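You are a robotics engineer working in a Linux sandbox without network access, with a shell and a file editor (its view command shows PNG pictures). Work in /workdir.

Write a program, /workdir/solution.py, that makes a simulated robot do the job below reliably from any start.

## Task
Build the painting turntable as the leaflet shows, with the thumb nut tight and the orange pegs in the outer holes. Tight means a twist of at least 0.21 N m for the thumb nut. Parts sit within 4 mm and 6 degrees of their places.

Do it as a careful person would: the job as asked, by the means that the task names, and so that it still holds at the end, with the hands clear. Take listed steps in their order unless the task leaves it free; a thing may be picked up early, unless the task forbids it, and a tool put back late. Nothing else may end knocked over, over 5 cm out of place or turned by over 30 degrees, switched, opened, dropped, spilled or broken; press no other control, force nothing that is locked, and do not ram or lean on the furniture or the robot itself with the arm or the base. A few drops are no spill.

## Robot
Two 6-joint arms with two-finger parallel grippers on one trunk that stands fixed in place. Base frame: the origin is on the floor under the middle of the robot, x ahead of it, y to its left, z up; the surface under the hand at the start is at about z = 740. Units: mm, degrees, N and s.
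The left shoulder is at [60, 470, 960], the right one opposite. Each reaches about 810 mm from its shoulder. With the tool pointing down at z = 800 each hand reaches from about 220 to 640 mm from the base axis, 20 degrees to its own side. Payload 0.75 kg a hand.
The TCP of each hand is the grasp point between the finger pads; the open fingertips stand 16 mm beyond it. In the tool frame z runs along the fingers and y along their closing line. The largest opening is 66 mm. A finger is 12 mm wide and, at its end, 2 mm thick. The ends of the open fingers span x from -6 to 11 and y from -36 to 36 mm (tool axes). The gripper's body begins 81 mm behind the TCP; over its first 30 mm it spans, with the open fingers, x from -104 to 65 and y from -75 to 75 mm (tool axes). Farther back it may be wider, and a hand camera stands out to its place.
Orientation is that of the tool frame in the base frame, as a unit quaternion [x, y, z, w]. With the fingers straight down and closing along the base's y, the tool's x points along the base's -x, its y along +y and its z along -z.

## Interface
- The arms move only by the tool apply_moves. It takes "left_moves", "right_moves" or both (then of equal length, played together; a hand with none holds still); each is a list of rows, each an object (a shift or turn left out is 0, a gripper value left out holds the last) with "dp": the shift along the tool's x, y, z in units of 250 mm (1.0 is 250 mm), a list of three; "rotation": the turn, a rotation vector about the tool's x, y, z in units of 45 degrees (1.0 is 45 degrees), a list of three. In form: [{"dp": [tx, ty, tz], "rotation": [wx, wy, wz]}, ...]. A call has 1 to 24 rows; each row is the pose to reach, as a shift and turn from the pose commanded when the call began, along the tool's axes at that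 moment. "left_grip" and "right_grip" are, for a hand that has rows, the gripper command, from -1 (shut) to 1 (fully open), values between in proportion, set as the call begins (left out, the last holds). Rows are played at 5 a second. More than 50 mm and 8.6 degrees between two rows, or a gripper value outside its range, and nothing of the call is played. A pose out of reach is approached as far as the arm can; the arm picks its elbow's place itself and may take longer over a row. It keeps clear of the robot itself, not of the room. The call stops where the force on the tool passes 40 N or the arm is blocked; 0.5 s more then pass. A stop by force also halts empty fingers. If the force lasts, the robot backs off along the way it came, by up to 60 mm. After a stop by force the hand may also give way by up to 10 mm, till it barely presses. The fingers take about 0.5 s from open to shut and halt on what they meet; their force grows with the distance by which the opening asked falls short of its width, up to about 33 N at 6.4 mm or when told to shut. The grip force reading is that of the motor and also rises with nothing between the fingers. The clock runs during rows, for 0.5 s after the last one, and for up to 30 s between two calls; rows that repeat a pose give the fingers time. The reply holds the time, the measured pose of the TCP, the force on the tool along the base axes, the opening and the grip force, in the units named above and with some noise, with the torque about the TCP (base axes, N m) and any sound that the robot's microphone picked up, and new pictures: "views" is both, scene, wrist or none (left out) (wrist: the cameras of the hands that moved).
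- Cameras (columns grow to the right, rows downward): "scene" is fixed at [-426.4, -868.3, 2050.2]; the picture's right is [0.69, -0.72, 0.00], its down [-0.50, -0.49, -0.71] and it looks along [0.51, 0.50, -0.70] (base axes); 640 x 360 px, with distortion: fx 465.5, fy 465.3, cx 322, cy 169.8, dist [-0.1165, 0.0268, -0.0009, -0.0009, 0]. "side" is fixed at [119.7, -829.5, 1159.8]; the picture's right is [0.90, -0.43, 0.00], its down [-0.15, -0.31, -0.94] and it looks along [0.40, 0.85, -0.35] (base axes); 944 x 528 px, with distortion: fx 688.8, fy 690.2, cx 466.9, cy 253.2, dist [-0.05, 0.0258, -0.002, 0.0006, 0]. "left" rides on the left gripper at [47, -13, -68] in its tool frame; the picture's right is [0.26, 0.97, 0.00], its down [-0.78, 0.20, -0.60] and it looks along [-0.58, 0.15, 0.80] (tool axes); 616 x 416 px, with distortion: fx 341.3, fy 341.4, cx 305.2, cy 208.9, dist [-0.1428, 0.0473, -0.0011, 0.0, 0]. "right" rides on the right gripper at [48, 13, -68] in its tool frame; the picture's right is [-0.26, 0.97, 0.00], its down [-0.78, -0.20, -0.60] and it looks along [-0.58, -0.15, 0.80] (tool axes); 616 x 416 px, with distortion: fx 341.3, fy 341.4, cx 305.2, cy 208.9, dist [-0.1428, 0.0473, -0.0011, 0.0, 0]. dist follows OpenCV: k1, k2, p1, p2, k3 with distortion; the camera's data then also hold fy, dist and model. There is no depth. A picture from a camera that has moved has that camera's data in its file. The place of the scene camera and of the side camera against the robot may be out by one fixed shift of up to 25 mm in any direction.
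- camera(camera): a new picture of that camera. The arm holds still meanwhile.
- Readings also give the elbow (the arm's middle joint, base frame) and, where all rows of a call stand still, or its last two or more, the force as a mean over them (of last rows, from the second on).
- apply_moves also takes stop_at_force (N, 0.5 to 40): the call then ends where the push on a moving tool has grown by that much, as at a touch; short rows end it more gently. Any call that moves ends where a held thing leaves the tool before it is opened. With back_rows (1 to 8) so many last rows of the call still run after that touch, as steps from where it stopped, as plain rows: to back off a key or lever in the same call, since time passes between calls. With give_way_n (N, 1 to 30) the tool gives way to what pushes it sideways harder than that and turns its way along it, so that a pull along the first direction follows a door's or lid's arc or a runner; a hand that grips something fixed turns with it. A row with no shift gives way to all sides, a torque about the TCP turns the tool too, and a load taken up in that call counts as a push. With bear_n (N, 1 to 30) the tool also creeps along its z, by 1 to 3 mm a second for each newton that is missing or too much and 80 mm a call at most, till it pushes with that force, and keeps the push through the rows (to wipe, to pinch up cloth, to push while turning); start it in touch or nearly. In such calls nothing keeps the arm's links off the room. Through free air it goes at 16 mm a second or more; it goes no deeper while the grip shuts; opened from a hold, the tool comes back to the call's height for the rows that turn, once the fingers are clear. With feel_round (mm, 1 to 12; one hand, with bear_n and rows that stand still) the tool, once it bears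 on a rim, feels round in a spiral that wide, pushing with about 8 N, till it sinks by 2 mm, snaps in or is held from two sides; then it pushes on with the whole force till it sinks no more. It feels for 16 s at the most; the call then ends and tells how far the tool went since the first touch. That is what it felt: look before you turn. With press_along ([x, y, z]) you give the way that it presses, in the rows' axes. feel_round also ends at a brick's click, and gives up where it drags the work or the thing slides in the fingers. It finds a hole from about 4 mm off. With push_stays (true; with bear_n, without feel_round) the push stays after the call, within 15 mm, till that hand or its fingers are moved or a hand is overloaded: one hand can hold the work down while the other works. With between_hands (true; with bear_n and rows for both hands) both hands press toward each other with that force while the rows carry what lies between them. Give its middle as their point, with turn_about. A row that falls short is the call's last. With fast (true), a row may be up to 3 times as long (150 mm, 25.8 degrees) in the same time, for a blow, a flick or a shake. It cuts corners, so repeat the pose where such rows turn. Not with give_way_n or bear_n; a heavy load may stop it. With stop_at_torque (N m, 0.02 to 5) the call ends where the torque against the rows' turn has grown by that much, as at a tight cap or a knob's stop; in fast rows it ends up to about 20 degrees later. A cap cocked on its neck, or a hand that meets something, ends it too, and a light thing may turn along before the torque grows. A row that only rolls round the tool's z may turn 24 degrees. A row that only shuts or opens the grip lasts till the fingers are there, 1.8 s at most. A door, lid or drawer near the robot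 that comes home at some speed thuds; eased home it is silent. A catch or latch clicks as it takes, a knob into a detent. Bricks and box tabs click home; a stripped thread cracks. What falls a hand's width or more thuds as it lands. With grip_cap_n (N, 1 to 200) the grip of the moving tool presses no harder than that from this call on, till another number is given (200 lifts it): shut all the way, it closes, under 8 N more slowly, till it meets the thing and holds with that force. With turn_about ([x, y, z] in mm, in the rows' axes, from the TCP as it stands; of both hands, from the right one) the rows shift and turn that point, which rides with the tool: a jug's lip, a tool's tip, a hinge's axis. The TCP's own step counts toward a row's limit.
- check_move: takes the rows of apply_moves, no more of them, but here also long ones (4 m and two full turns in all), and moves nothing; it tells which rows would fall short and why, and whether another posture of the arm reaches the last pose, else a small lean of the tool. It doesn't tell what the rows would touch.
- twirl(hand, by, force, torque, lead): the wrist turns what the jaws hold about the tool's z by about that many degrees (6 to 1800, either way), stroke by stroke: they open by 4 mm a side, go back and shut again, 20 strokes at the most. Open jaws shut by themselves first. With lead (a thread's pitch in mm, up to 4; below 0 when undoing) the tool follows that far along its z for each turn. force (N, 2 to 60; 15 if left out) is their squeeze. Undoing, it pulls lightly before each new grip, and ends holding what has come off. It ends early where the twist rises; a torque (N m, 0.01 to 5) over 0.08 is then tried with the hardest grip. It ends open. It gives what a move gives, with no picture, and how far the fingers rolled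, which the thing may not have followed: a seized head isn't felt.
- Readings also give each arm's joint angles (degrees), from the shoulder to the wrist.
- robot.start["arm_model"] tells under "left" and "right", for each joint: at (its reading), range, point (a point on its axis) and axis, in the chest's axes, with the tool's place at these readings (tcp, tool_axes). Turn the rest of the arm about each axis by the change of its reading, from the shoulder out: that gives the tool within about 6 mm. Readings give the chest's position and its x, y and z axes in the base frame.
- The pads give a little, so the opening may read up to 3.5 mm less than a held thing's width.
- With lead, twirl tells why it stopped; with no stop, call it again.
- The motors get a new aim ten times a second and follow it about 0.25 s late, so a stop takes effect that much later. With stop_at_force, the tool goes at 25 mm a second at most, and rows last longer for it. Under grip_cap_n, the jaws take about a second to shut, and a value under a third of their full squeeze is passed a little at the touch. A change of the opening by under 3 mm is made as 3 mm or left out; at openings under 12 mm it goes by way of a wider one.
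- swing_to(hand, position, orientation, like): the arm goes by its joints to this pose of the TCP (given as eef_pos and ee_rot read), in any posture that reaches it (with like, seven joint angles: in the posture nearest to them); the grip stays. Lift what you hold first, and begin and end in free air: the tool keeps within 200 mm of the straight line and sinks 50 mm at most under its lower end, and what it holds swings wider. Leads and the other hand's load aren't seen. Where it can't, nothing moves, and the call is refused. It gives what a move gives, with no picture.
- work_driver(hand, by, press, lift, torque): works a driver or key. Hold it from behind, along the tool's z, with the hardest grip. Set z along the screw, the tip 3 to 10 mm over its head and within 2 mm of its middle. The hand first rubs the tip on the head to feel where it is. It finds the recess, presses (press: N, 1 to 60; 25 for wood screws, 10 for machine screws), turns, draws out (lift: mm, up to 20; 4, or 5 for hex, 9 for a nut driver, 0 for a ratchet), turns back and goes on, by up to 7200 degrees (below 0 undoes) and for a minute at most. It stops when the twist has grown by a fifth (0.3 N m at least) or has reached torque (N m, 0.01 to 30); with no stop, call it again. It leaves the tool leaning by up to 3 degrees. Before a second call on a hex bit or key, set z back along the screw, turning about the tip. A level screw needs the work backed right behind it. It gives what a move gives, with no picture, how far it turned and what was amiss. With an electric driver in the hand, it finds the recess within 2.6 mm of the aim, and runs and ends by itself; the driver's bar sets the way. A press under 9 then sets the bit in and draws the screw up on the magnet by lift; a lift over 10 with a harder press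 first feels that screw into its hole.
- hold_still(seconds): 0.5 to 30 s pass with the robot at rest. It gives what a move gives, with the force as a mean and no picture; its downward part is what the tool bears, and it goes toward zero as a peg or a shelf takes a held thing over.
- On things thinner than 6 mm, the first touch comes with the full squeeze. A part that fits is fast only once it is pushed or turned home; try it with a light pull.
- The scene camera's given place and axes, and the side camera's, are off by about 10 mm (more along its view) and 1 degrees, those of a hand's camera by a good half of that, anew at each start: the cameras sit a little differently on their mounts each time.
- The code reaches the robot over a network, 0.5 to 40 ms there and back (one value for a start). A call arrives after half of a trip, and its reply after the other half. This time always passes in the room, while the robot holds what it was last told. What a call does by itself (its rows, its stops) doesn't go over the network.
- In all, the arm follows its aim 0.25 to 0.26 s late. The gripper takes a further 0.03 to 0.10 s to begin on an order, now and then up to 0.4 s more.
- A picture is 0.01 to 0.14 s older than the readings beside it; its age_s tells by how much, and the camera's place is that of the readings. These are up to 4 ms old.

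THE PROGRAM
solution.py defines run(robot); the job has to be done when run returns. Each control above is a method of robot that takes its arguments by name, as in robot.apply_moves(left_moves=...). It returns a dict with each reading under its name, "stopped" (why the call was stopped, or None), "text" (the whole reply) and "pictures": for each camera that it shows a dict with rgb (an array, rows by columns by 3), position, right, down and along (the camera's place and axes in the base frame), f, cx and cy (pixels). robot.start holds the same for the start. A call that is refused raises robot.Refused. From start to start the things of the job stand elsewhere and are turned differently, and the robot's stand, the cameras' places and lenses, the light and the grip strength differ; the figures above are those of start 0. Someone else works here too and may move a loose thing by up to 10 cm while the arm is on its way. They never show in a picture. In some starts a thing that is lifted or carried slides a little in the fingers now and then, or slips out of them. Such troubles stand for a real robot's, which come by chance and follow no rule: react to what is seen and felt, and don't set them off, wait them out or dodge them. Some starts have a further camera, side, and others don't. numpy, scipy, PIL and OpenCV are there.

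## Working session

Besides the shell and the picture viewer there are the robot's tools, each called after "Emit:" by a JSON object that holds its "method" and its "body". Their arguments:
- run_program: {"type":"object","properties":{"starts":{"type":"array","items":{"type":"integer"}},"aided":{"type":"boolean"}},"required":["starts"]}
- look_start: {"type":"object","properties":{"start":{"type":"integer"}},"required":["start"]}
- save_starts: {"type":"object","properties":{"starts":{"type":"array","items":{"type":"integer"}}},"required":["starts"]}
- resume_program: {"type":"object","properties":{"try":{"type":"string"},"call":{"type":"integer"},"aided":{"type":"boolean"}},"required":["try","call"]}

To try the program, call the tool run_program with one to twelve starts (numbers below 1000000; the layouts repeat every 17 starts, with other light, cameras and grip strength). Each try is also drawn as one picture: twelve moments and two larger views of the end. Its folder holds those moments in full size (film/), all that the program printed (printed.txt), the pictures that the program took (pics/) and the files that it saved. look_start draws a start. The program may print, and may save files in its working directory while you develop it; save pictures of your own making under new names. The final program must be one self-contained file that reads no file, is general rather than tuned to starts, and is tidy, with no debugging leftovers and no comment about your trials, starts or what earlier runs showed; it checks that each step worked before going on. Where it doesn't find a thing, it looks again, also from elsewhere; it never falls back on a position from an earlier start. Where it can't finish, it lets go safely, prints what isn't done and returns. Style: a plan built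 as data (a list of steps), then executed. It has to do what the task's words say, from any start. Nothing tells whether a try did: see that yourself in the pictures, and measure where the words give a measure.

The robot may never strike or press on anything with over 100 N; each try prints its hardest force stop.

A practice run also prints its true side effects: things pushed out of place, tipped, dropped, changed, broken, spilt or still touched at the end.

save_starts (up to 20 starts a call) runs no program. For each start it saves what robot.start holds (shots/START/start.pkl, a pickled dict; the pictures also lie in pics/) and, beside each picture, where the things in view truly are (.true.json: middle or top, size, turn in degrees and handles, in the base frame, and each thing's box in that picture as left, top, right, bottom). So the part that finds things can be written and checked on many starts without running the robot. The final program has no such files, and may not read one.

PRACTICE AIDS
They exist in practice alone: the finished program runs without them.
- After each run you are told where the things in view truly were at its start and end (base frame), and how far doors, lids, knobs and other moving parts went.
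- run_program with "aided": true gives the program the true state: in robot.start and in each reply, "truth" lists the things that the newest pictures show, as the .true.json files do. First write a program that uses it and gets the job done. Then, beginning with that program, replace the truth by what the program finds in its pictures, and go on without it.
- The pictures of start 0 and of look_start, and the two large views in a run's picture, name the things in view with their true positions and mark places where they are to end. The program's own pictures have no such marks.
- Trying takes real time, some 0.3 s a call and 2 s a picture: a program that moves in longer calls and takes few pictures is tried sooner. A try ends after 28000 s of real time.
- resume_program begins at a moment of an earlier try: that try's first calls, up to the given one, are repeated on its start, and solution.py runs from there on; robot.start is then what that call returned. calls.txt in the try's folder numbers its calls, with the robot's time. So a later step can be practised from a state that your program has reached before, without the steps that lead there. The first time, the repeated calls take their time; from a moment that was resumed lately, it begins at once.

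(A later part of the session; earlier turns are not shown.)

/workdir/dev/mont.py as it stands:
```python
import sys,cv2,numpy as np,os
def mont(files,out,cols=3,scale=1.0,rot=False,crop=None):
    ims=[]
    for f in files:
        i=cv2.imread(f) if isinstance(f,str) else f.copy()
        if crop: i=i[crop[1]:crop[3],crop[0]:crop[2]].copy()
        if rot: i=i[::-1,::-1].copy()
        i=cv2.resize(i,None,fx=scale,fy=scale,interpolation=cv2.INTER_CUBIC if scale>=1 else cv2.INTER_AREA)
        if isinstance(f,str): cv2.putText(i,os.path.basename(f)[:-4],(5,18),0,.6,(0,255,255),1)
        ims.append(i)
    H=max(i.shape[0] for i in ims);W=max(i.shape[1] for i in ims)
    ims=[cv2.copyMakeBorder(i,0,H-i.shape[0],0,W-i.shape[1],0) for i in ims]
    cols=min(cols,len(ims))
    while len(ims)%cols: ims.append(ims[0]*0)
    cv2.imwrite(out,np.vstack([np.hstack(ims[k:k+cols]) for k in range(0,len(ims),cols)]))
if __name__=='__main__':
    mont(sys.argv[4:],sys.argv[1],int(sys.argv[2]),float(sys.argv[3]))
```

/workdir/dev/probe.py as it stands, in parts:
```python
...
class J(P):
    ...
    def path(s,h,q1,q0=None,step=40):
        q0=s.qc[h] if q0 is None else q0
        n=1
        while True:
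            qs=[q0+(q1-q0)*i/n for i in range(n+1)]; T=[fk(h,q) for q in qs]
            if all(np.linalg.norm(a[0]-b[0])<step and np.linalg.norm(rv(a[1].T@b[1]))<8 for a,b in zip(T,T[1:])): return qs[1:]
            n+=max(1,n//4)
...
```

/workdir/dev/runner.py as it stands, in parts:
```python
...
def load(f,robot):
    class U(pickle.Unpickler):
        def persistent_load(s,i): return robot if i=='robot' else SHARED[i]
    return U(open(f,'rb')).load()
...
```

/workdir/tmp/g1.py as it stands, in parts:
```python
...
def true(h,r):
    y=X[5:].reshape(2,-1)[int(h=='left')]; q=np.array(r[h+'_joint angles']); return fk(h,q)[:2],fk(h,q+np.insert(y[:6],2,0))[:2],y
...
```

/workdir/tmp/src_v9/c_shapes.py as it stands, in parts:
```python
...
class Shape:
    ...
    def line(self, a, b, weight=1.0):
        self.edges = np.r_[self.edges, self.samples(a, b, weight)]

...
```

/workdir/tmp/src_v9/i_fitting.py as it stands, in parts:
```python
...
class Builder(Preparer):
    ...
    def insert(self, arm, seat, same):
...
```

```bash
cd /workdir && tail -32 runs/063_start88/log.txt | cut -c1-420; cd runs/063_start88; ls k*; python3 /workdir/dev/mont.py /workdir/tmp/m.png 3 1.0 k1_right.png k1_scene.png k1_left.png k2_right.png k2_scene.png k2_left.png
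```

```text
 864   lag left [-3.3 -2.5  6.5]
 865   see post [(589.9 361.8 739.7 y7.4 l0.0) m1.00 s1.00 t0.95] moved [ 0.7 -0.1 -0.3]
 866       . l z857.0 e [-8.7 -7.   6.8] r [-1.4  0.2 -1.1] dq [-0.35 -1.99  2.14 -1.75 -0.37  1.38] tr [ 0.5  1.4  0.2  1.  -1.3 -0.3] F [-0.  1.  2.]  
 866    reply {'stopped': None, 'time_s': 1560.7, 'left_eef_pos': [576.7, 364.4, 862.6], 'left_ee_rot': [-0.064, 0.994, -0.009, 0.084], 'left_force': [-0.2, 0.6, 1.8], 'left_ft_torque': [-0.02, 0.13, 0.0], 'left_gripper_width': 61.9, 'left_gripper_force': 0.0, 'left_joint angles': [12.1, 34.1, 0.0, 78.6, -1.8, 57.8, 20.3], 'left_elbow': [272.1, 423.8, 1174.9], "left joints allow a turn about the tool's z of": [190.0,
 867       . l z857.0 e [-1.  -0.8  0.6] r [-0.2  0.2  0.1] dq [-0.01 -0.09  0.01 -0.31  0.24  0.05] tr [ 0.5  1.3  0.4  1.1 -1.5 -0.3] F [0. 0. 2.]  
 867    reply {'stopped': None, 'time_s': 1562.8, 'left_eef_pos': [584.3, 370.4, 856.3], 'left_ee_rot': [-0.073, 0.994, 0.002, 0.084], 'left_force': [0.2, 0.0, 1.5], 'left_ft_torque': [-0.03, 0.12, 0.05], 'left_gripper_width': 61.9, 'left_gripper_force': 0.1, 'left_joint angles': [11.8, 36.0, 0.0, 76.4, -3.3, 58.5, 21.6], 'left_elbow': [280.0, 424.0, 1168.1], "left joints allow a turn about the tool's z of": [190.0, 
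 868       . l z857.0 e [-0.4 -0.2 -0.3] r [-0.1  0.1 -0.1] dq [ 0.02  0.    0.05 -0.16  0.03  0.23] tr [ 0.4  1.3  0.4  1.2 -1.5 -0.5] F [ 0. -0.  3.]  
 868    reply {'stopped': None, 'time_s': 1564.9, 'left_eef_pos': [584.8, 371.0, 855.4], 'left_ee_rot': [-0.071, 0.994, 0.003, 0.085], 'left_force': [0.2, -0.2, 2.6], 'left_ft_torque': [-0.03, 0.11, 0.03], 'left_gripper_width': 61.9, 'left_gripper_force': 0.0, 'left_joint angles': [11.8, 36.1, 0.0, 76.4, -3.6, 58.3, 21.6], 'left_elbow': [279.9, 423.9, 1167.0], "left joints allow a turn about the tool's z of": [190.0,
 869   see post [(589.9 361.9 739.5 y7.4 l0.0) m1.00 s1.00 t0.81] moved [-0.   0.1 -0.2]
 871       . l z827.6 e [-1.  -0.4  0.2] r [-0.1  0.2  0.2] dq [-0.03 -0.06  0.02 -0.11  0.26 -0.12] tr [ 0.5  1.4  0.4  1.2 -1.7 -0.2] F [ 1. -0.  2.] hold 
 871    reply {'stopped': None, 'time_s': 1570.4, 'left_eef_pos': [584.2, 371.0, 826.6], 'left_ee_rot': [-0.074, 0.994, 0.004, 0.084], 'left_force': [0.7, -0.2, 1.8], 'left_ft_torque': [-0.04, 0.14, 0.05], 'left_gripper_width': 41.9, 'left_gripper_force': 0.1, 'left_joint angles': [11.9, 38.5, 0.0, 78.0, -3.9, 54.5, 22.4], 'left_elbow': [289.1, 422.0, 1158.2], "left joints allow a turn about the tool's z of": [190.0,
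 872   shut 19.60 23.20 error [-0.95  0.22  0.45  0.   -0.24  0.16]
 873       . l z834.4 e [-1.6  0.7 -5. ] r [0.2 0.6 0. ] dq [ 0.    0.5   0.03  0.09  0.08 -0.08] tr [ 0.4 -0.6 -0.1  0.9 -1.3 -0.1] F [ 2. -1. -4.] hold 
 874       . l z850.4 e [-1.4  1.  -5.1] r [0.3 0.6 0.2] dq [-0.02  0.55 -0.    0.27  0.12 -0.34] tr [ 0.5 -0.7 -0.1  0.7 -1.4  0.2] F [ 2. -1. -6.]  
 875       . l z866.4 e [-0.5  1.4 -3.8] r [0.2 0.3 0.3] dq [ 0.05  0.4   0.02  0.25 -0.01 -0.4 ] tr [ 0.4 -0.7 -0.1  0.6 -1.3  0.3] F [ 2. -1. -4.]  
 876   load post [(589.3 363.9 775.5 y7.6 l0.8) m0.55 s0.81 t0.00] change [ 0.04 -0.04 -0.77 -0.35  0.05  0.26] or 0.65 [ 1.7 -0.1  5.  -0.5 -0.5  0.4] width 19.60
 876   travel left 3 3.00 17.00
 878   lag left [-1.6 -1.8  6.5]
 880   travel right 1 4.40 25.00
 881   lag right [-0.   5.6 -0.3]
 881   watch (377.2 -166.5 874.4 y-7.8 l131.5) 49.32 9
 883   host right base [(328.5 8.5 768.0 y-3.4 l0.1) m0.88 s0.28 t1.00] change [-0.47 -0.13 -0.22 -0.02  0.06 -0.09]
 883   host left base [(328.3 8.5 768.3 y-3.4 l0.0) m0.95 s0.17 t1.00] change [-0.58 -0.1  -0.02 -0.01  0.01 -0.07]
 883   load post [(230.6 -86.2 787.6 y-93.0 l1.5) m0.62 s0.79 t0.19] change [ 0.22 -0.01 -0.22 -0.03  0.34 -0.13] or 0.93 [ 2.8  0.1 12.  -0.1  0.1 -0.2] width 19.60
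 884       . l z880.2 e [ 8.5 -2.4  2.5] r [ 0.1 -1.5  0.4] dq [ 0.17  0.77 -1.94  1.63  0.79 -0.59] tr [ 0.3  0.2  2.3 -0.8 -2.3  0.7] F [0. 0. 2.]  
 884    reply {'stopped': None, 'time_s': 1598.7, 'left_eef_pos': [236.7, -79.6, 883.0], 'left_ee_rot': [0.719, 0.689, -0.066, 0.056], 'left_force': [0.1, 0.0, 1.6], 'left_ft_torque': [0.13, -0.01, 0.03], 'left_gripper_width': 19.6, 'left_gripper_force': 22.3, 'left_joint angles': [70.7, 44.0, 0.0, 56.5, 4.5, 70.7, -23.0], 'left_elbow': [142.9, 232.9, 1135.1], "left joints allow a turn about the tool's z of": [150.0,
 889       . l z880.2 e [ 0.7 -0.1 -0. ] r [ 0.  -0.1  0.1] dq [ 0.03  0.08 -0.15  0.11  0.08 -0.07] tr [ 0.3  0.2  2.3 -0.8 -2.3  0.7] F [-1. -0.  1.]  
 889    reply {'stopped': None, 'time_s': 1602.1, 'left_eef_pos': [229.3, -77.4, 880.6], 'left_ee_rot': [0.72, 0.688, -0.076, 0.048], 'left_force': [-0.9, -0.4, 1.1], 'left_ft_torque': [0.11, -0.01, -0.02], 'left_gripper_width': 19.6, 'left_gripper_force': 22.9, 'left_joint angles': [70.9, 43.3, 0.0, 58.3, 5.9, 69.9, -23.4], 'left_elbow': [142.0, 235.0, 1138.1], "left joints allow a turn about the tool's z of": [150.
 894       . l z880.2 e [0.5 0.5 0.2] r [ 0.  -0.1  0.1] dq [ 0.02 -0.09  0.13  0.1  -0.03 -0.07] tr [ 0.2  0.4  2.1 -0.8 -2.2  0.7] F [ 0. -1.  2.]  
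 894    reply {'stopped': None, 'time_s': 1605.6, 'left_eef_pos': [229.0, -76.8, 880.8], 'left_ee_rot': [0.72, 0.688, -0.076, 0.048], 'left_force': [0.3, -0.8, 1.5], 'left_ft_torque': [0.15, -0.04, -0.02], 'left_gripper_width': 19.6, 'left_gripper_force': 23.0, 'left_joint angles': [70.9, 43.0, 0.0, 58.8, 5.9, 69.6, -23.3], 'left_elbow': [141.2, 234.9, 1139.1], "left joints allow a turn about the tool's z of": [150.0
 899       . l z880.2 e [ 0.2  0.1 -0.6] r [-0.2  0.2  0.1] dq [ 0.1  -0.08  0.31 -0.25 -0.34  0.14] tr [ 0.2  0.4  1.9 -0.5 -1.9  0.5] F [-1.  2.  0.]  
 899    reply {'stopped': None, 'time_s': 1609.1, 'left_eef_pos': [228.8, -77.2, 880.0], 'left_ee_rot': [0.72, 0.688, -0.079, 0.048], 'left_force': [-0.6, 2.3, 0.3], 'left_ft_torque': [-0.04, -0.01, 0.04], 'left_gripper_width': 19.6, 'left_gripper_force': 23.2, 'left_joint angles': [70.8, 43.2, 0.0, 58.7, 6.3, 69.6, -23.6], 'left_elbow': [142.0, 235.1, 1138.0], "left joints allow a turn about the tool's z of": [150.0
k1_left.png
k1_right.png
k1_scene.png
k1_side.png
k2_left.png
k2_right.png
k2_scene.png
k2_side.png
k3_left.png
k3_right.png
k3_scene.png
k3_side.png
```

View /workdir/tmp/m.png

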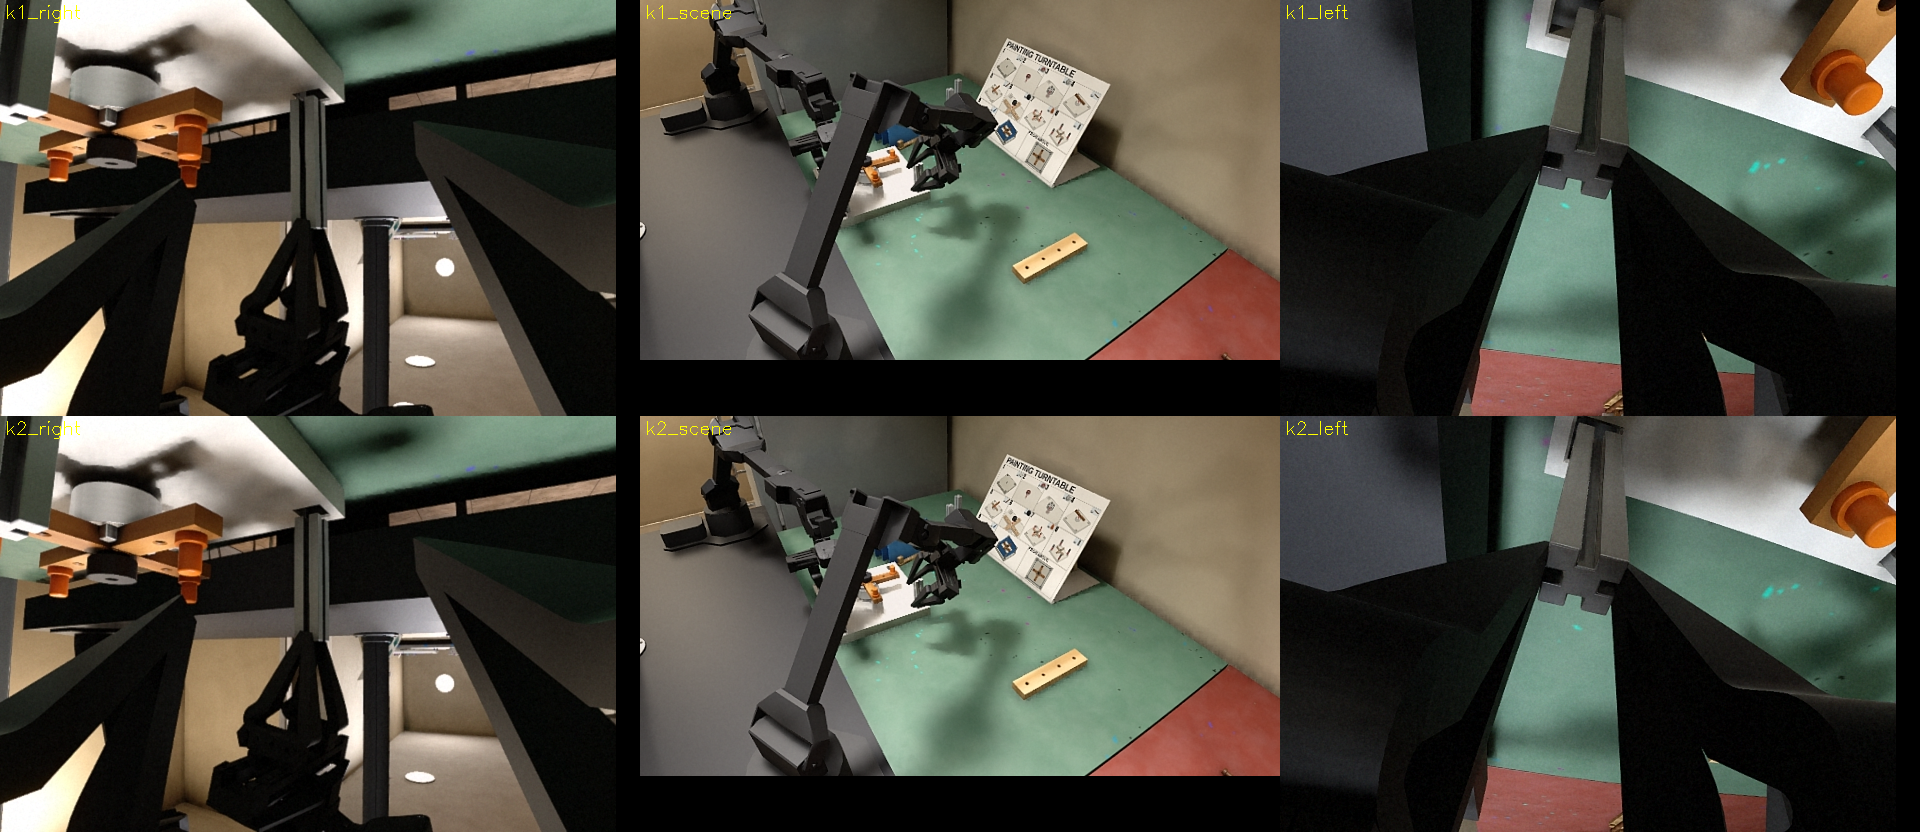

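```bash
cd /workdir && cat > tmp/q2.py <<'E'
import re,glob,collections,numpy as np
d=collections.defaultdict(list); big=[]
for f in sorted(glob.glob('/workdir/runs/05[3-9]_*/log.txt')+glob.glob('/workdir/runs/06[0-2]_*/log.txt')):
    watch=False; first=True
    for l in open(f):
        if '=== step' in l or 'TROUBLE' in l: watch=False
        if '  watch ' in l: watch=True
        if '  shut ' in l: first=True
        m=re.search(r'^ *(\d+) +load ([a-z ]+) \[.* m([\d.]+) s([\d.]+) t([\d.]+)\] change \[(.*?)\] or ([\d.]+) \[(.*?)\]',l)
        if m:
            a,b=float(m[3]),float(m[7]); st=np.array(m[8].split(),float)
            took=1-b+0.01*abs(st[4])<0.8*(1-a)
            if '062_start89' in f and int(m[1])>1190: continue
            d[m[2],watch].append((max(a,b) if took else a,float(m[4]),float(m[5])))
            if took and np.abs(st[[0,2,4]]).max()>3: big.append((f.split('/')[3],m[1],m[2],watch,a,b,st[[0,2,4]].tolist()))
for k,v in sorted(d.items()):
    v=np.array(v); print(k,len(v),'match',np.percentile(v[:,0],[0,2,10,25,50,90]).round(2),'seen',np.percentile(v[:,1],[0,50]).round(2),'tint',np.percentile(v[:,2],[0,10,50]).round(2))
for b in big: print(*b)
E
python3 tmp/q2.py
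```

```text
('bearing', False) 161 match [0.26 0.52 0.81 0.89 0.97 0.99] seen [0.82 0.85] tint [0.   0.06 0.81]
('cross arm', False) 330 match [0.52 0.72 0.78 0.84 0.89 0.92] seen [0.36 0.76] tint [0.   0.18 0.5 ]
('hub', False) 161 match [0.53 0.54 0.59 0.64 0.68 0.76] seen [0.78 0.85] tint [0.03 0.19 0.47]
('panel', False) 132 match [0.77 0.85 0.89 0.95 0.98 1.  ] seen [0.1  0.15] tint [0.   0.05 0.7 ]
('panel', True) 409 match [0.51 0.63 0.74 0.83 0.9  0.96] seen [0.27 0.72] tint [0.3  0.68 0.83]
('peg', False) 148 match [0.43 0.55 0.67 0.71 0.78 0.91] seen [0.33 0.5 ] tint [0.36 0.58 0.8 ]
('peg', True) 441 match [0.46 0.54 0.62 0.69 0.75 0.83] seen [0.25 0.65] tint [0.35 0.62 0.74]
('post', False) 144 match [0.24 0.52 0.66 0.81 0.88 0.96] seen [0.51 0.76] tint [0.   0.02 0.48]
('post', True) 405 match [0.28 0.6  0.76 0.81 0.86 0.91] seen [0.53 0.74] tint [0.   0.   0.69]
('thumb nut', False) 108 match [0.51 0.53 0.58 0.61 0.67 0.81] seen [0.64 0.68] tint [0.54 0.81 0.92]
053_start37 282 cross arm False 0.59 0.88 [-0.8, -0.6, -4.4]
053_start37 894 peg True 0.63 0.76 [-0.2, -2.0, 3.6]
053_start37 1351 panel True 0.79 0.95 [6.9, 0.0, 0.1]
053_start38 264 cross arm False 0.63 0.91 [-0.4, -0.9, -9.0]
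053_start38 302 cross arm False 0.62 0.9 [0.0, -0.4, -3.9]
053_start38 569 peg False 0.8 0.85 [-1.6, 3.2, 0.4]
053_start38 617 peg True 0.38 0.72 [-4.4, 0.9, 2.2]
053_start38 936 post True 0.45 0.65 [2.0, -4.5, 2.4]
053_start43 615 peg False 0.66 0.9 [-3.3, 4.5, -1.4]
053_start43 622 peg True 0.42 0.75 [2.3, -6.0, 0.8]
053_start43 665 peg True 0.6 0.8 [1.3, -4.5, -4.1]
053_start43 705 peg True 0.39 0.65 [-1.5, -3.5, -1.3]
053_start43 940 panel False 0.79 0.86 [4.6, -8.2, 0.1]
053_start44 627 peg False 0.11 0.83 [-3.7, 1.8, -0.2]
053_start44 758 peg True 0.47 0.81 [1.9, -3.9, -4.2]
053_start47 654 peg True 0.64 0.79 [0.6, -3.3, 1.3]
053_start47 950 post False 0.36 0.91 [-3.3, -0.2, 1.4]
053_start49 267 cross arm False 0.83 0.91 [-1.2, 0.2, -3.2]
053_start49 312 cross arm False 0.57 0.9 [-0.7, -0.9, -11.3]
053_start49 592 peg True 0.52 0.79 [0.8, -4.2, 1.7]
053_start49 988 panel True 0.7 0.95 [-3.7, 1.9, 0.2]
053_start50 342 cross arm False 0.6 0.9 [-2.2, -0.1, -4.7]
053_start50 700 peg True 0.43 0.73 [0.4, -2.8, 3.4]
053_start50 743 peg True 0.44 0.78 [1.9, -3.3, -2.0]
053_start50 967 post False 0.58 0.8 [-1.7, 2.8, 7.1]
053_start50 974 post True 0.54 0.84 [2.5, -5.3, -7.3]
053_start50 987 post True 0.58 0.82 [0.2, 0.1, 6.0]
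053_start50 1144 panel True 0.64 0.93 [3.6, -1.2, -0.0]
053_start58 347 cross arm False 0.31 0.9 [-0.1, -0.6, -3.2]
053_start58 665 peg True 0.63 0.75 [-0.9, 1.8, 3.3]
053_start58 1016 panel True 0.15 0.88 [-1.6, 3.4, -1.8]
053_start58 1126 panel True 0.7 0.9 [3.6, -0.9, -0.4]
056_start39 765 peg True 0.42 0.76 [0.4, -3.2, 7.4]
056_start39 1187 panel True 0.29 0.93 [-0.5, 0.5, -4.9]
056_start45 674 peg True 0.47 0.83 [0.8, -3.3, 2.9]
056_start45 683 peg True 0.66 0.85 [-1.3, 6.0, 8.4]
056_start45 715 peg True 0.28 0.74 [1.5, -4.1, 1.0]
056_start45 998 panel True 0.27 0.84 [-3.4, 7.7, 1.2]
056_start45 1054 panel True 0.64 0.89 [4.1, -1.9, -0.0]
056_start46 707 peg True 0.65 0.83 [0.1, -1.6, 3.4]
056_start46 740 peg False 0.59 0.77 [-0.4, 3.9, 0.0]
056_start46 747 peg True 0.38 0.81 [2.0, -4.8, -0.1]
056_start46 1241 panel True 0.43 0.86 [0.8, 4.4, 0.3]
056_start51 730 peg True 0.48 0.82 [1.3, -2.5, -3.2]
056_start51 1036 panel True 0.14 0.86 [-0.1, 6.3, 0.3]
056_start51 1090 panel True 0.19 0.84 [1.1, 4.7, 0.0]
056_start52 675 peg True 0.54 0.76 [1.0, -3.2, 0.9]
056_start52 716 peg True 0.39 0.81 [0.9, -3.6, 0.9]
056_start52 1126 panel True 0.78 0.92 [-1.0, 3.3, -1.9]
056_start52 1215 panel True 0.38 0.88 [-0.5, 5.7, -0.5]
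056_start53 702 peg True 0.46 0.75 [0.6, -2.7, -5.5]
056_start53 747 peg True 0.41 0.8 [0.3, -2.9, 3.6]
056_start53 800 peg True 0.57 0.76 [-0.8, 0.3, 4.5]
056_start57 430 thumb nut False 0.22 0.51 [-0.2, 4.9, 1.7]
056_start57 719 peg True 0.48 0.78 [0.8, -3.6, 2.6]
056_start57 759 peg True 0.6 0.77 [-0.1, -1.7, 3.4]
056_start57 827 peg True 0.53 0.86 [1.5, -1.9, -3.4]
058_start45 638 peg True 0.56 0.8 [1.2, -3.2, 0.6]
060_start59 323 cross arm False 0.48 0.85 [-0.3, -0.4, -4.9]
060_start59 803 peg True 0.63 0.82 [1.3, -4.0, -2.3]
060_start59 1007 post True 0.77 0.86 [0.2, -0.3, 3.6]
060_start60 745 peg False 0.24 0.75 [2.5, 2.4, 4.0]
060_start60 787 peg False 0.64 0.72 [-3.5, 2.0, 0.0]
060_start60 1087 panel True 0.71 0.92 [3.2, -2.3, 0.3]
060_start64 272 cross arm False 0.81 0.89 [-0.2, -0.4, -3.5]
060_start64 1113 panel True 0.72 0.93 [3.6, -3.2, -0.7]
060_start64 1222 panel True 0.68 0.9 [3.1, -1.3, 0.4]
060_start66 257 cross arm False 0.36 0.9 [0.5, 0.8, 6.7]
060_start66 264 cross arm False 0.42 0.92 [0.4, 0.3, 4.6]
060_start66 301 cross arm False 0.53 0.88 [-1.0, -0.1, -4.5]
060_start66 765 peg True 0.43 0.87 [1.1, -3.7, 2.5]
060_start66 1248 panel True 0.22 0.97 [0.3, 7.4, -0.3]
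060_start67 743 peg True 0.62 0.76 [1.1, -3.4, -2.4]
060_start67 784 peg True 0.42 0.77 [1.0, -4.8, 2.2]
060_start67 1115 panel True 0.8 0.9 [3.6, -1.4, -0.0]
060_start67 1168 panel True 0.3 0.98 [1.8, 5.1, 0.3]
060_start74 681 peg False 0.36 0.67 [-0.3, -3.8, -2.6]
060_start74 761 peg False 0.31 0.67 [-3.4, 0.2, 7.0]
060_start74 769 peg True 0.53 0.82 [1.8, -3.0, -5.9]
060_start74 805 peg False 0.43 0.68 [-2.8, -0.0, 4.2]
060_start74 811 peg True 0.61 0.75 [1.6, -2.7, -6.1]
060_start74 1112 panel True 0.79 0.87 [-4.7, 0.6, 0.1]
060_start75 741 peg True 0.44 0.82 [1.3, -4.4, 1.9]
061_start61 865 peg False 0.75 0.92 [-3.2, 3.4, -1.3]
061_start61 872 peg True 0.45 0.73 [2.4, -4.7, 2.7]
062_start71 707 peg True 0.44 0.85 [1.6, -4.1, 0.4]
062_start75 776 peg False 0.27 0.93 [3.7, 3.8, -5.2]
062_start88 301 cross arm False 0.47 0.93 [-1.9, 1.2, 7.2]
062_start88 738 peg True 0.66 0.84 [0.3, -2.0, 3.1]
062_start89 327 cross arm False 0.46 0.8 [-1.2, 0.8, 3.6]
062_start89 711 peg False 0.33 0.76 [-4.7, 1.3, -0.3]
062_start89 718 peg True 0.34 0.62 [1.3, -3.8, -0.6]
062_start90 401 cross arm False 0.87 0.9 [-3.4, 1.9, -0.0]
062_start90 409 cross arm False 0.42 0.89 [-0.4, -0.3, -6.1]
062_start90 753 peg True 0.52 0.76 [1.8, -4.6, -0.2]
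062_start90 792 peg True 0.61 0.78 [2.2, -3.4, -3.7]
062_start90 835 peg True 0.48 0.62 [1.2, -2.1, -3.5]
062_start92 715 peg True 0.58 0.85 [0.0, -2.0, 3.6]
062_start92 752 peg False 0.3 0.69 [0.3, -0.2, 8.8]
062_start94 828 peg False 0.41 0.71 [1.6, 1.7, 6.0]
062_start94 835 peg True 0.52 0.71 [1.1, -3.6, -4.4]
062_start95 297 cross arm False 0.47 0.76 [-0.8, -0.6, -4.7]
062_start95 333 cross arm False 0.21 0.53 [-1.2, -1.3, -14.0]
062_start95 338 cross arm False 0.47 0.81 [1.2, 0.5, 10.0]
062_start95 350 cross arm False 0.29 0.63 [0.3, -3.2, -16.0]
062_start95 355 cross arm False 0.18 0.79 [-0.7, 1.9, 13.6]
062_start95 366 cross arm False 0.23 0.91 [1.0, 0.1, -6.8]
062_start95 395 thumb nut False 0.01 0.7 [-3.2, -3.4, -0.5]
062_start95 1181 panel True 0.66 0.92 [2.4, -3.2, 1.2]
062_start96 284 cross arm False 0.62 0.92 [-0.5, -0.4, -4.9]
062_start96 291 cross arm False 0.7 0.9 [-0.8, -0.7, -5.1]
062_start96 739 peg True 0.41 0.77 [0.8, -3.2, 3.0]
062_start99 742 peg False 0.35 0.68 [1.0, 1.8, -18.9]
062_start99 749 peg True 0.44 0.78 [-1.7, -5.2, 15.4]
062_start99 795 peg True 0.39 0.84 [0.2, -3.2, 3.4]
062_start99 1199 panel False 0.59 1.0 [-2.9, 8.5, -3.6]
062_start99 1257 panel True 0.34 0.8 [2.8, 4.5, -1.6]
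```

```bash
cd /workdir && awk '$1>=930' runs/062_start88/log.txt | grep -v "^  File\|^    [a-z~^]\|^$\|find " | cut -c1-170 | head -50; ls shots | tr '\n' ' '; python3 - <<'E'
import json,glob,collections
import numpy as np
for s in range(17):
    fs=glob.glob('/workdir/shots/%d/pics/*scene*.true.json'%s)+glob.glob('/workdir/shots/%d/*scene*.true.json'%s)
    if not fs: print(s,'none'); continue
    d=json.load(open(fs[0]))
    if s==0: print(str(d)[:400])
E
```

```text
 930 fitted post [(226.0 -87.4 753.2 y-4.2 l0.2) m0.32 s1.00 t1.00] off [ 3.1 -1.9  0.9  0.2  0.  -0.9]
 930   travel left 5 3.30 18.60
 932   lag left [-0.6 -0.2  4. ]
 933 fitted post [(220.1 -85.1 752.7 y-1.4 l0.3) m0.21 s0.86 t0.00] off [-3.   0.   0.4  0.2  0.2  1.9]
 933   travel left 1 3.30 18.40
 934   lag left [-1.4 -0.3 -0.1]
 935 fitted post [(220.3 -82.1 751.6 y-3.1 l0.8) m0.16 s0.86 t0.00] off [-2.9  3.  -0.7 -0.6 -0.6  0.2]
 935   travel left 3 5.00 25.00
 937   lag left [-0.3 -1.   1.6]
 938 fitted post [(225.2 -86.2 752.0 y-3.3 l0.9) m0.21 s0.89 t0.00] off [ 2.2 -0.7 -0.3 -0.9 -0.1 -0. ]
 938 TROUBLE fit post 2 the post was not where it had been Traceback (most recent call last):
sol.Trouble: the post was not where it had been
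 939       . r z873.3 e [0.4 3.6 1.6] r [ 0.6 -0.3 -0. ] dq [ 0.23 -0.05 -0.24  0.45 -0.24 -0.12] tr [-0.2 -0.2  0.2 -0.4  0.2  0.1] F [-6. -2.  0.] hold 
 941       . r z883.6 e [ 1.5  3.4 -0.1] r [ 0.2  0.3 -0.1] dq [ 0.16  0.7  -1.07  0.43  0.41  0.42] tr [-0.2 -1.6  0.8 -0.4 -0.3 -0.3] F [-1. -1. -3.] hold 
 942       . l z901.9 e [-0.5 -0.4 -0.8] r [0.  0.1 0.1] dq [-0.08  0.04  0.09 -0.05 -0.2  -0.11] tr [ 0.1 -0.2 -0.1  0.1  0.2  0.1] F [ 2. -3. -1.] hold 
 944       . l z908.4 e [ 0.2 -0.3 -4.9] r [-0.2  0.2  0.2] dq [ 0.06  0.33  0.54 -0.74 -0.75  0.73] tr [-0.1 -1.2 -0.8  0.8  0.8 -0.8] F [ 4. -5. -3.] hold 
 944   travel right 1 5.00 21.80
 945   lag right [ 0.3  4.6 -0.5]
 945   travel left 1 5.00 25.00
 946   lag left [ -1.5   5.2 -14.9]
 947   travel left 1 5.00 25.00
 948   lag left [ 0.2 -1.2  4.3]
 949   travel left 1 5.00 25.00
 950   lag left [-2.3 -2.3  3.7]
 951   travel left 1 5.00 25.00
 952   lag left [-4.1 -1.7  5. ]
 953   travel left 1 5.00 25.00
 954   lag left [-2.6 -2.   2.2]
 955   travel left 1 5.00 25.00
 956   lag left [-1.  -4.5  5.4]
 957   travel left 1 5.00 25.00
 958 !! stopped in row 10 (left hand): the force on the tool passed its limit at 40 N (the readings are from after the stop); the commanded pose is now the measured one
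 958 TROUBLE fit post 2 the left arm was stopped Traceback (most recent call last):
sol.Trouble: the left arm was stopped
 959       . r z1019.5 e [-0.4  3.2 -1.2] r [ 0.8 -0.   0.1] dq [ 0.08 -0.09  0.3   0.8  -0.38 -0.14] tr [-0.1 -0.1 -0.3 -0.8  0.4  0.1] F [-0.  0.  2.] hold 
 961       . r z1025.7 e [-0.1  3.9 -2.8] r [ 0.8  0.1 -0.1] dq [ 0.27  0.12  0.48  0.79 -0.66  0.25] tr [-0.3 -1.  -0.7 -0.8  0.8 -0.2] F [ 1.  0. -3.] hold 
 962       . l z942.6 e [ 0.6  0.  -0.1] r [0.1 0.  0.3] dq [-0.15 -0.04  0.01  0.09 -0.25 -0.47] tr [ 0.2 -0.2 -0.  -0.1  0.2  0.5] F [ 2.  1. -1.] hold 
 964       . l z950.5 e [-0.4  0.   0.5] r [ 0.  -0.3  0.4] dq [ 0.14 -0.42  0.38 -0.27 -0.32 -0.02] tr [-0.1 -0.5 -0.6  0.3  0.4 -0.1] F [ 1. -0. -3.] hold 
 965       . l z952.4 e [-0.6 -0.   0.2] r [-0.  -0.3  0.3] dq [ 0.19 -0.33  0.35 -0.27 -0.21  0.17] tr [-0.2 -0.6 -0.6  0.3  0.3 -0.3] F [ 1. -1. -4.]  
 965   travel left 1 5.00 25.00
 966   lag left [ 0.6  2.7 -5.8]
 967   travel left 1 5.00 25.00
 968   lag left [ 3.  10.5 -5.5]
 969   travel left 1 5.00 25.00
 970   lag left [-4.  -6.7  1.8]
 971   travel left 1 5.00 25.00
 972   lag left [-5.9 -5.3  5. ]
 973   travel left 1 5.00 25.00
 974   lag left [ 0.8  2.  -4.7]
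 975   travel left 1 5.00 25.00
0 1 10 11 12 13 14 15 16 2 3 4 5 6 7 8 9 0 none
1 none
2 none
6 none
7 none
8 none
10 none
11 none
14 none
15 none
16 none
```

```bash
cd /workdir && cat > tmp/q3.py <<'E'
import pickle,cv2,numpy as np,sys
sys.path.insert(0,'/workdir/dev')
from mont import mont
ims=[]
for s in range(17):
    st=pickle.load(open('/workdir/shots/%d/start.pkl'%s,'rb')); p=st['pictures']['scene']
    R=np.array([p['right'],p['down'],p['along']]); 
    xs=np.arange(100,1100,3.); ys=np.arange(800,-700,-3.)
    X,Y=np.meshgrid(xs,ys); P=np.dstack([X,Y,0*X+740])-p['position']
    L=P@R.T; u=L[...,:2]/L[...,2:]; k=p.get('dist',[0]*5); r=np.minimum((u**2).sum(2),1.5)
    u=u*(1+k[0]*r+k[1]*r*r)[...,None]*[p['f'],p.get('fy',p['f'])]+[p['cx'],p['cy']]
    im=cv2.remap(p['rgb'][...,::-1].copy(),u[...,0].astype('f4'),u[...,1].astype('f4'),1)
    im=(255*(im/255.)**.6).astype('u1')
    for y in (500,600): cv2.line(im,(0,int((800-y)/3)),(400,int((800-y)/3)),(0,0,255),1)
    for x in (800,900,1000): cv2.line(im,(int((x-100)/3),0),(int((x-100)/3),600),(0,0,255),1)
    cv2.putText(im,str(s),(5,20),0,.7,(0,255,255),2); ims.append(im)
mont(ims,'/workdir/tmp/m.png',6)
E
python3 tmp/q3.py
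```

```text
(no output)
```

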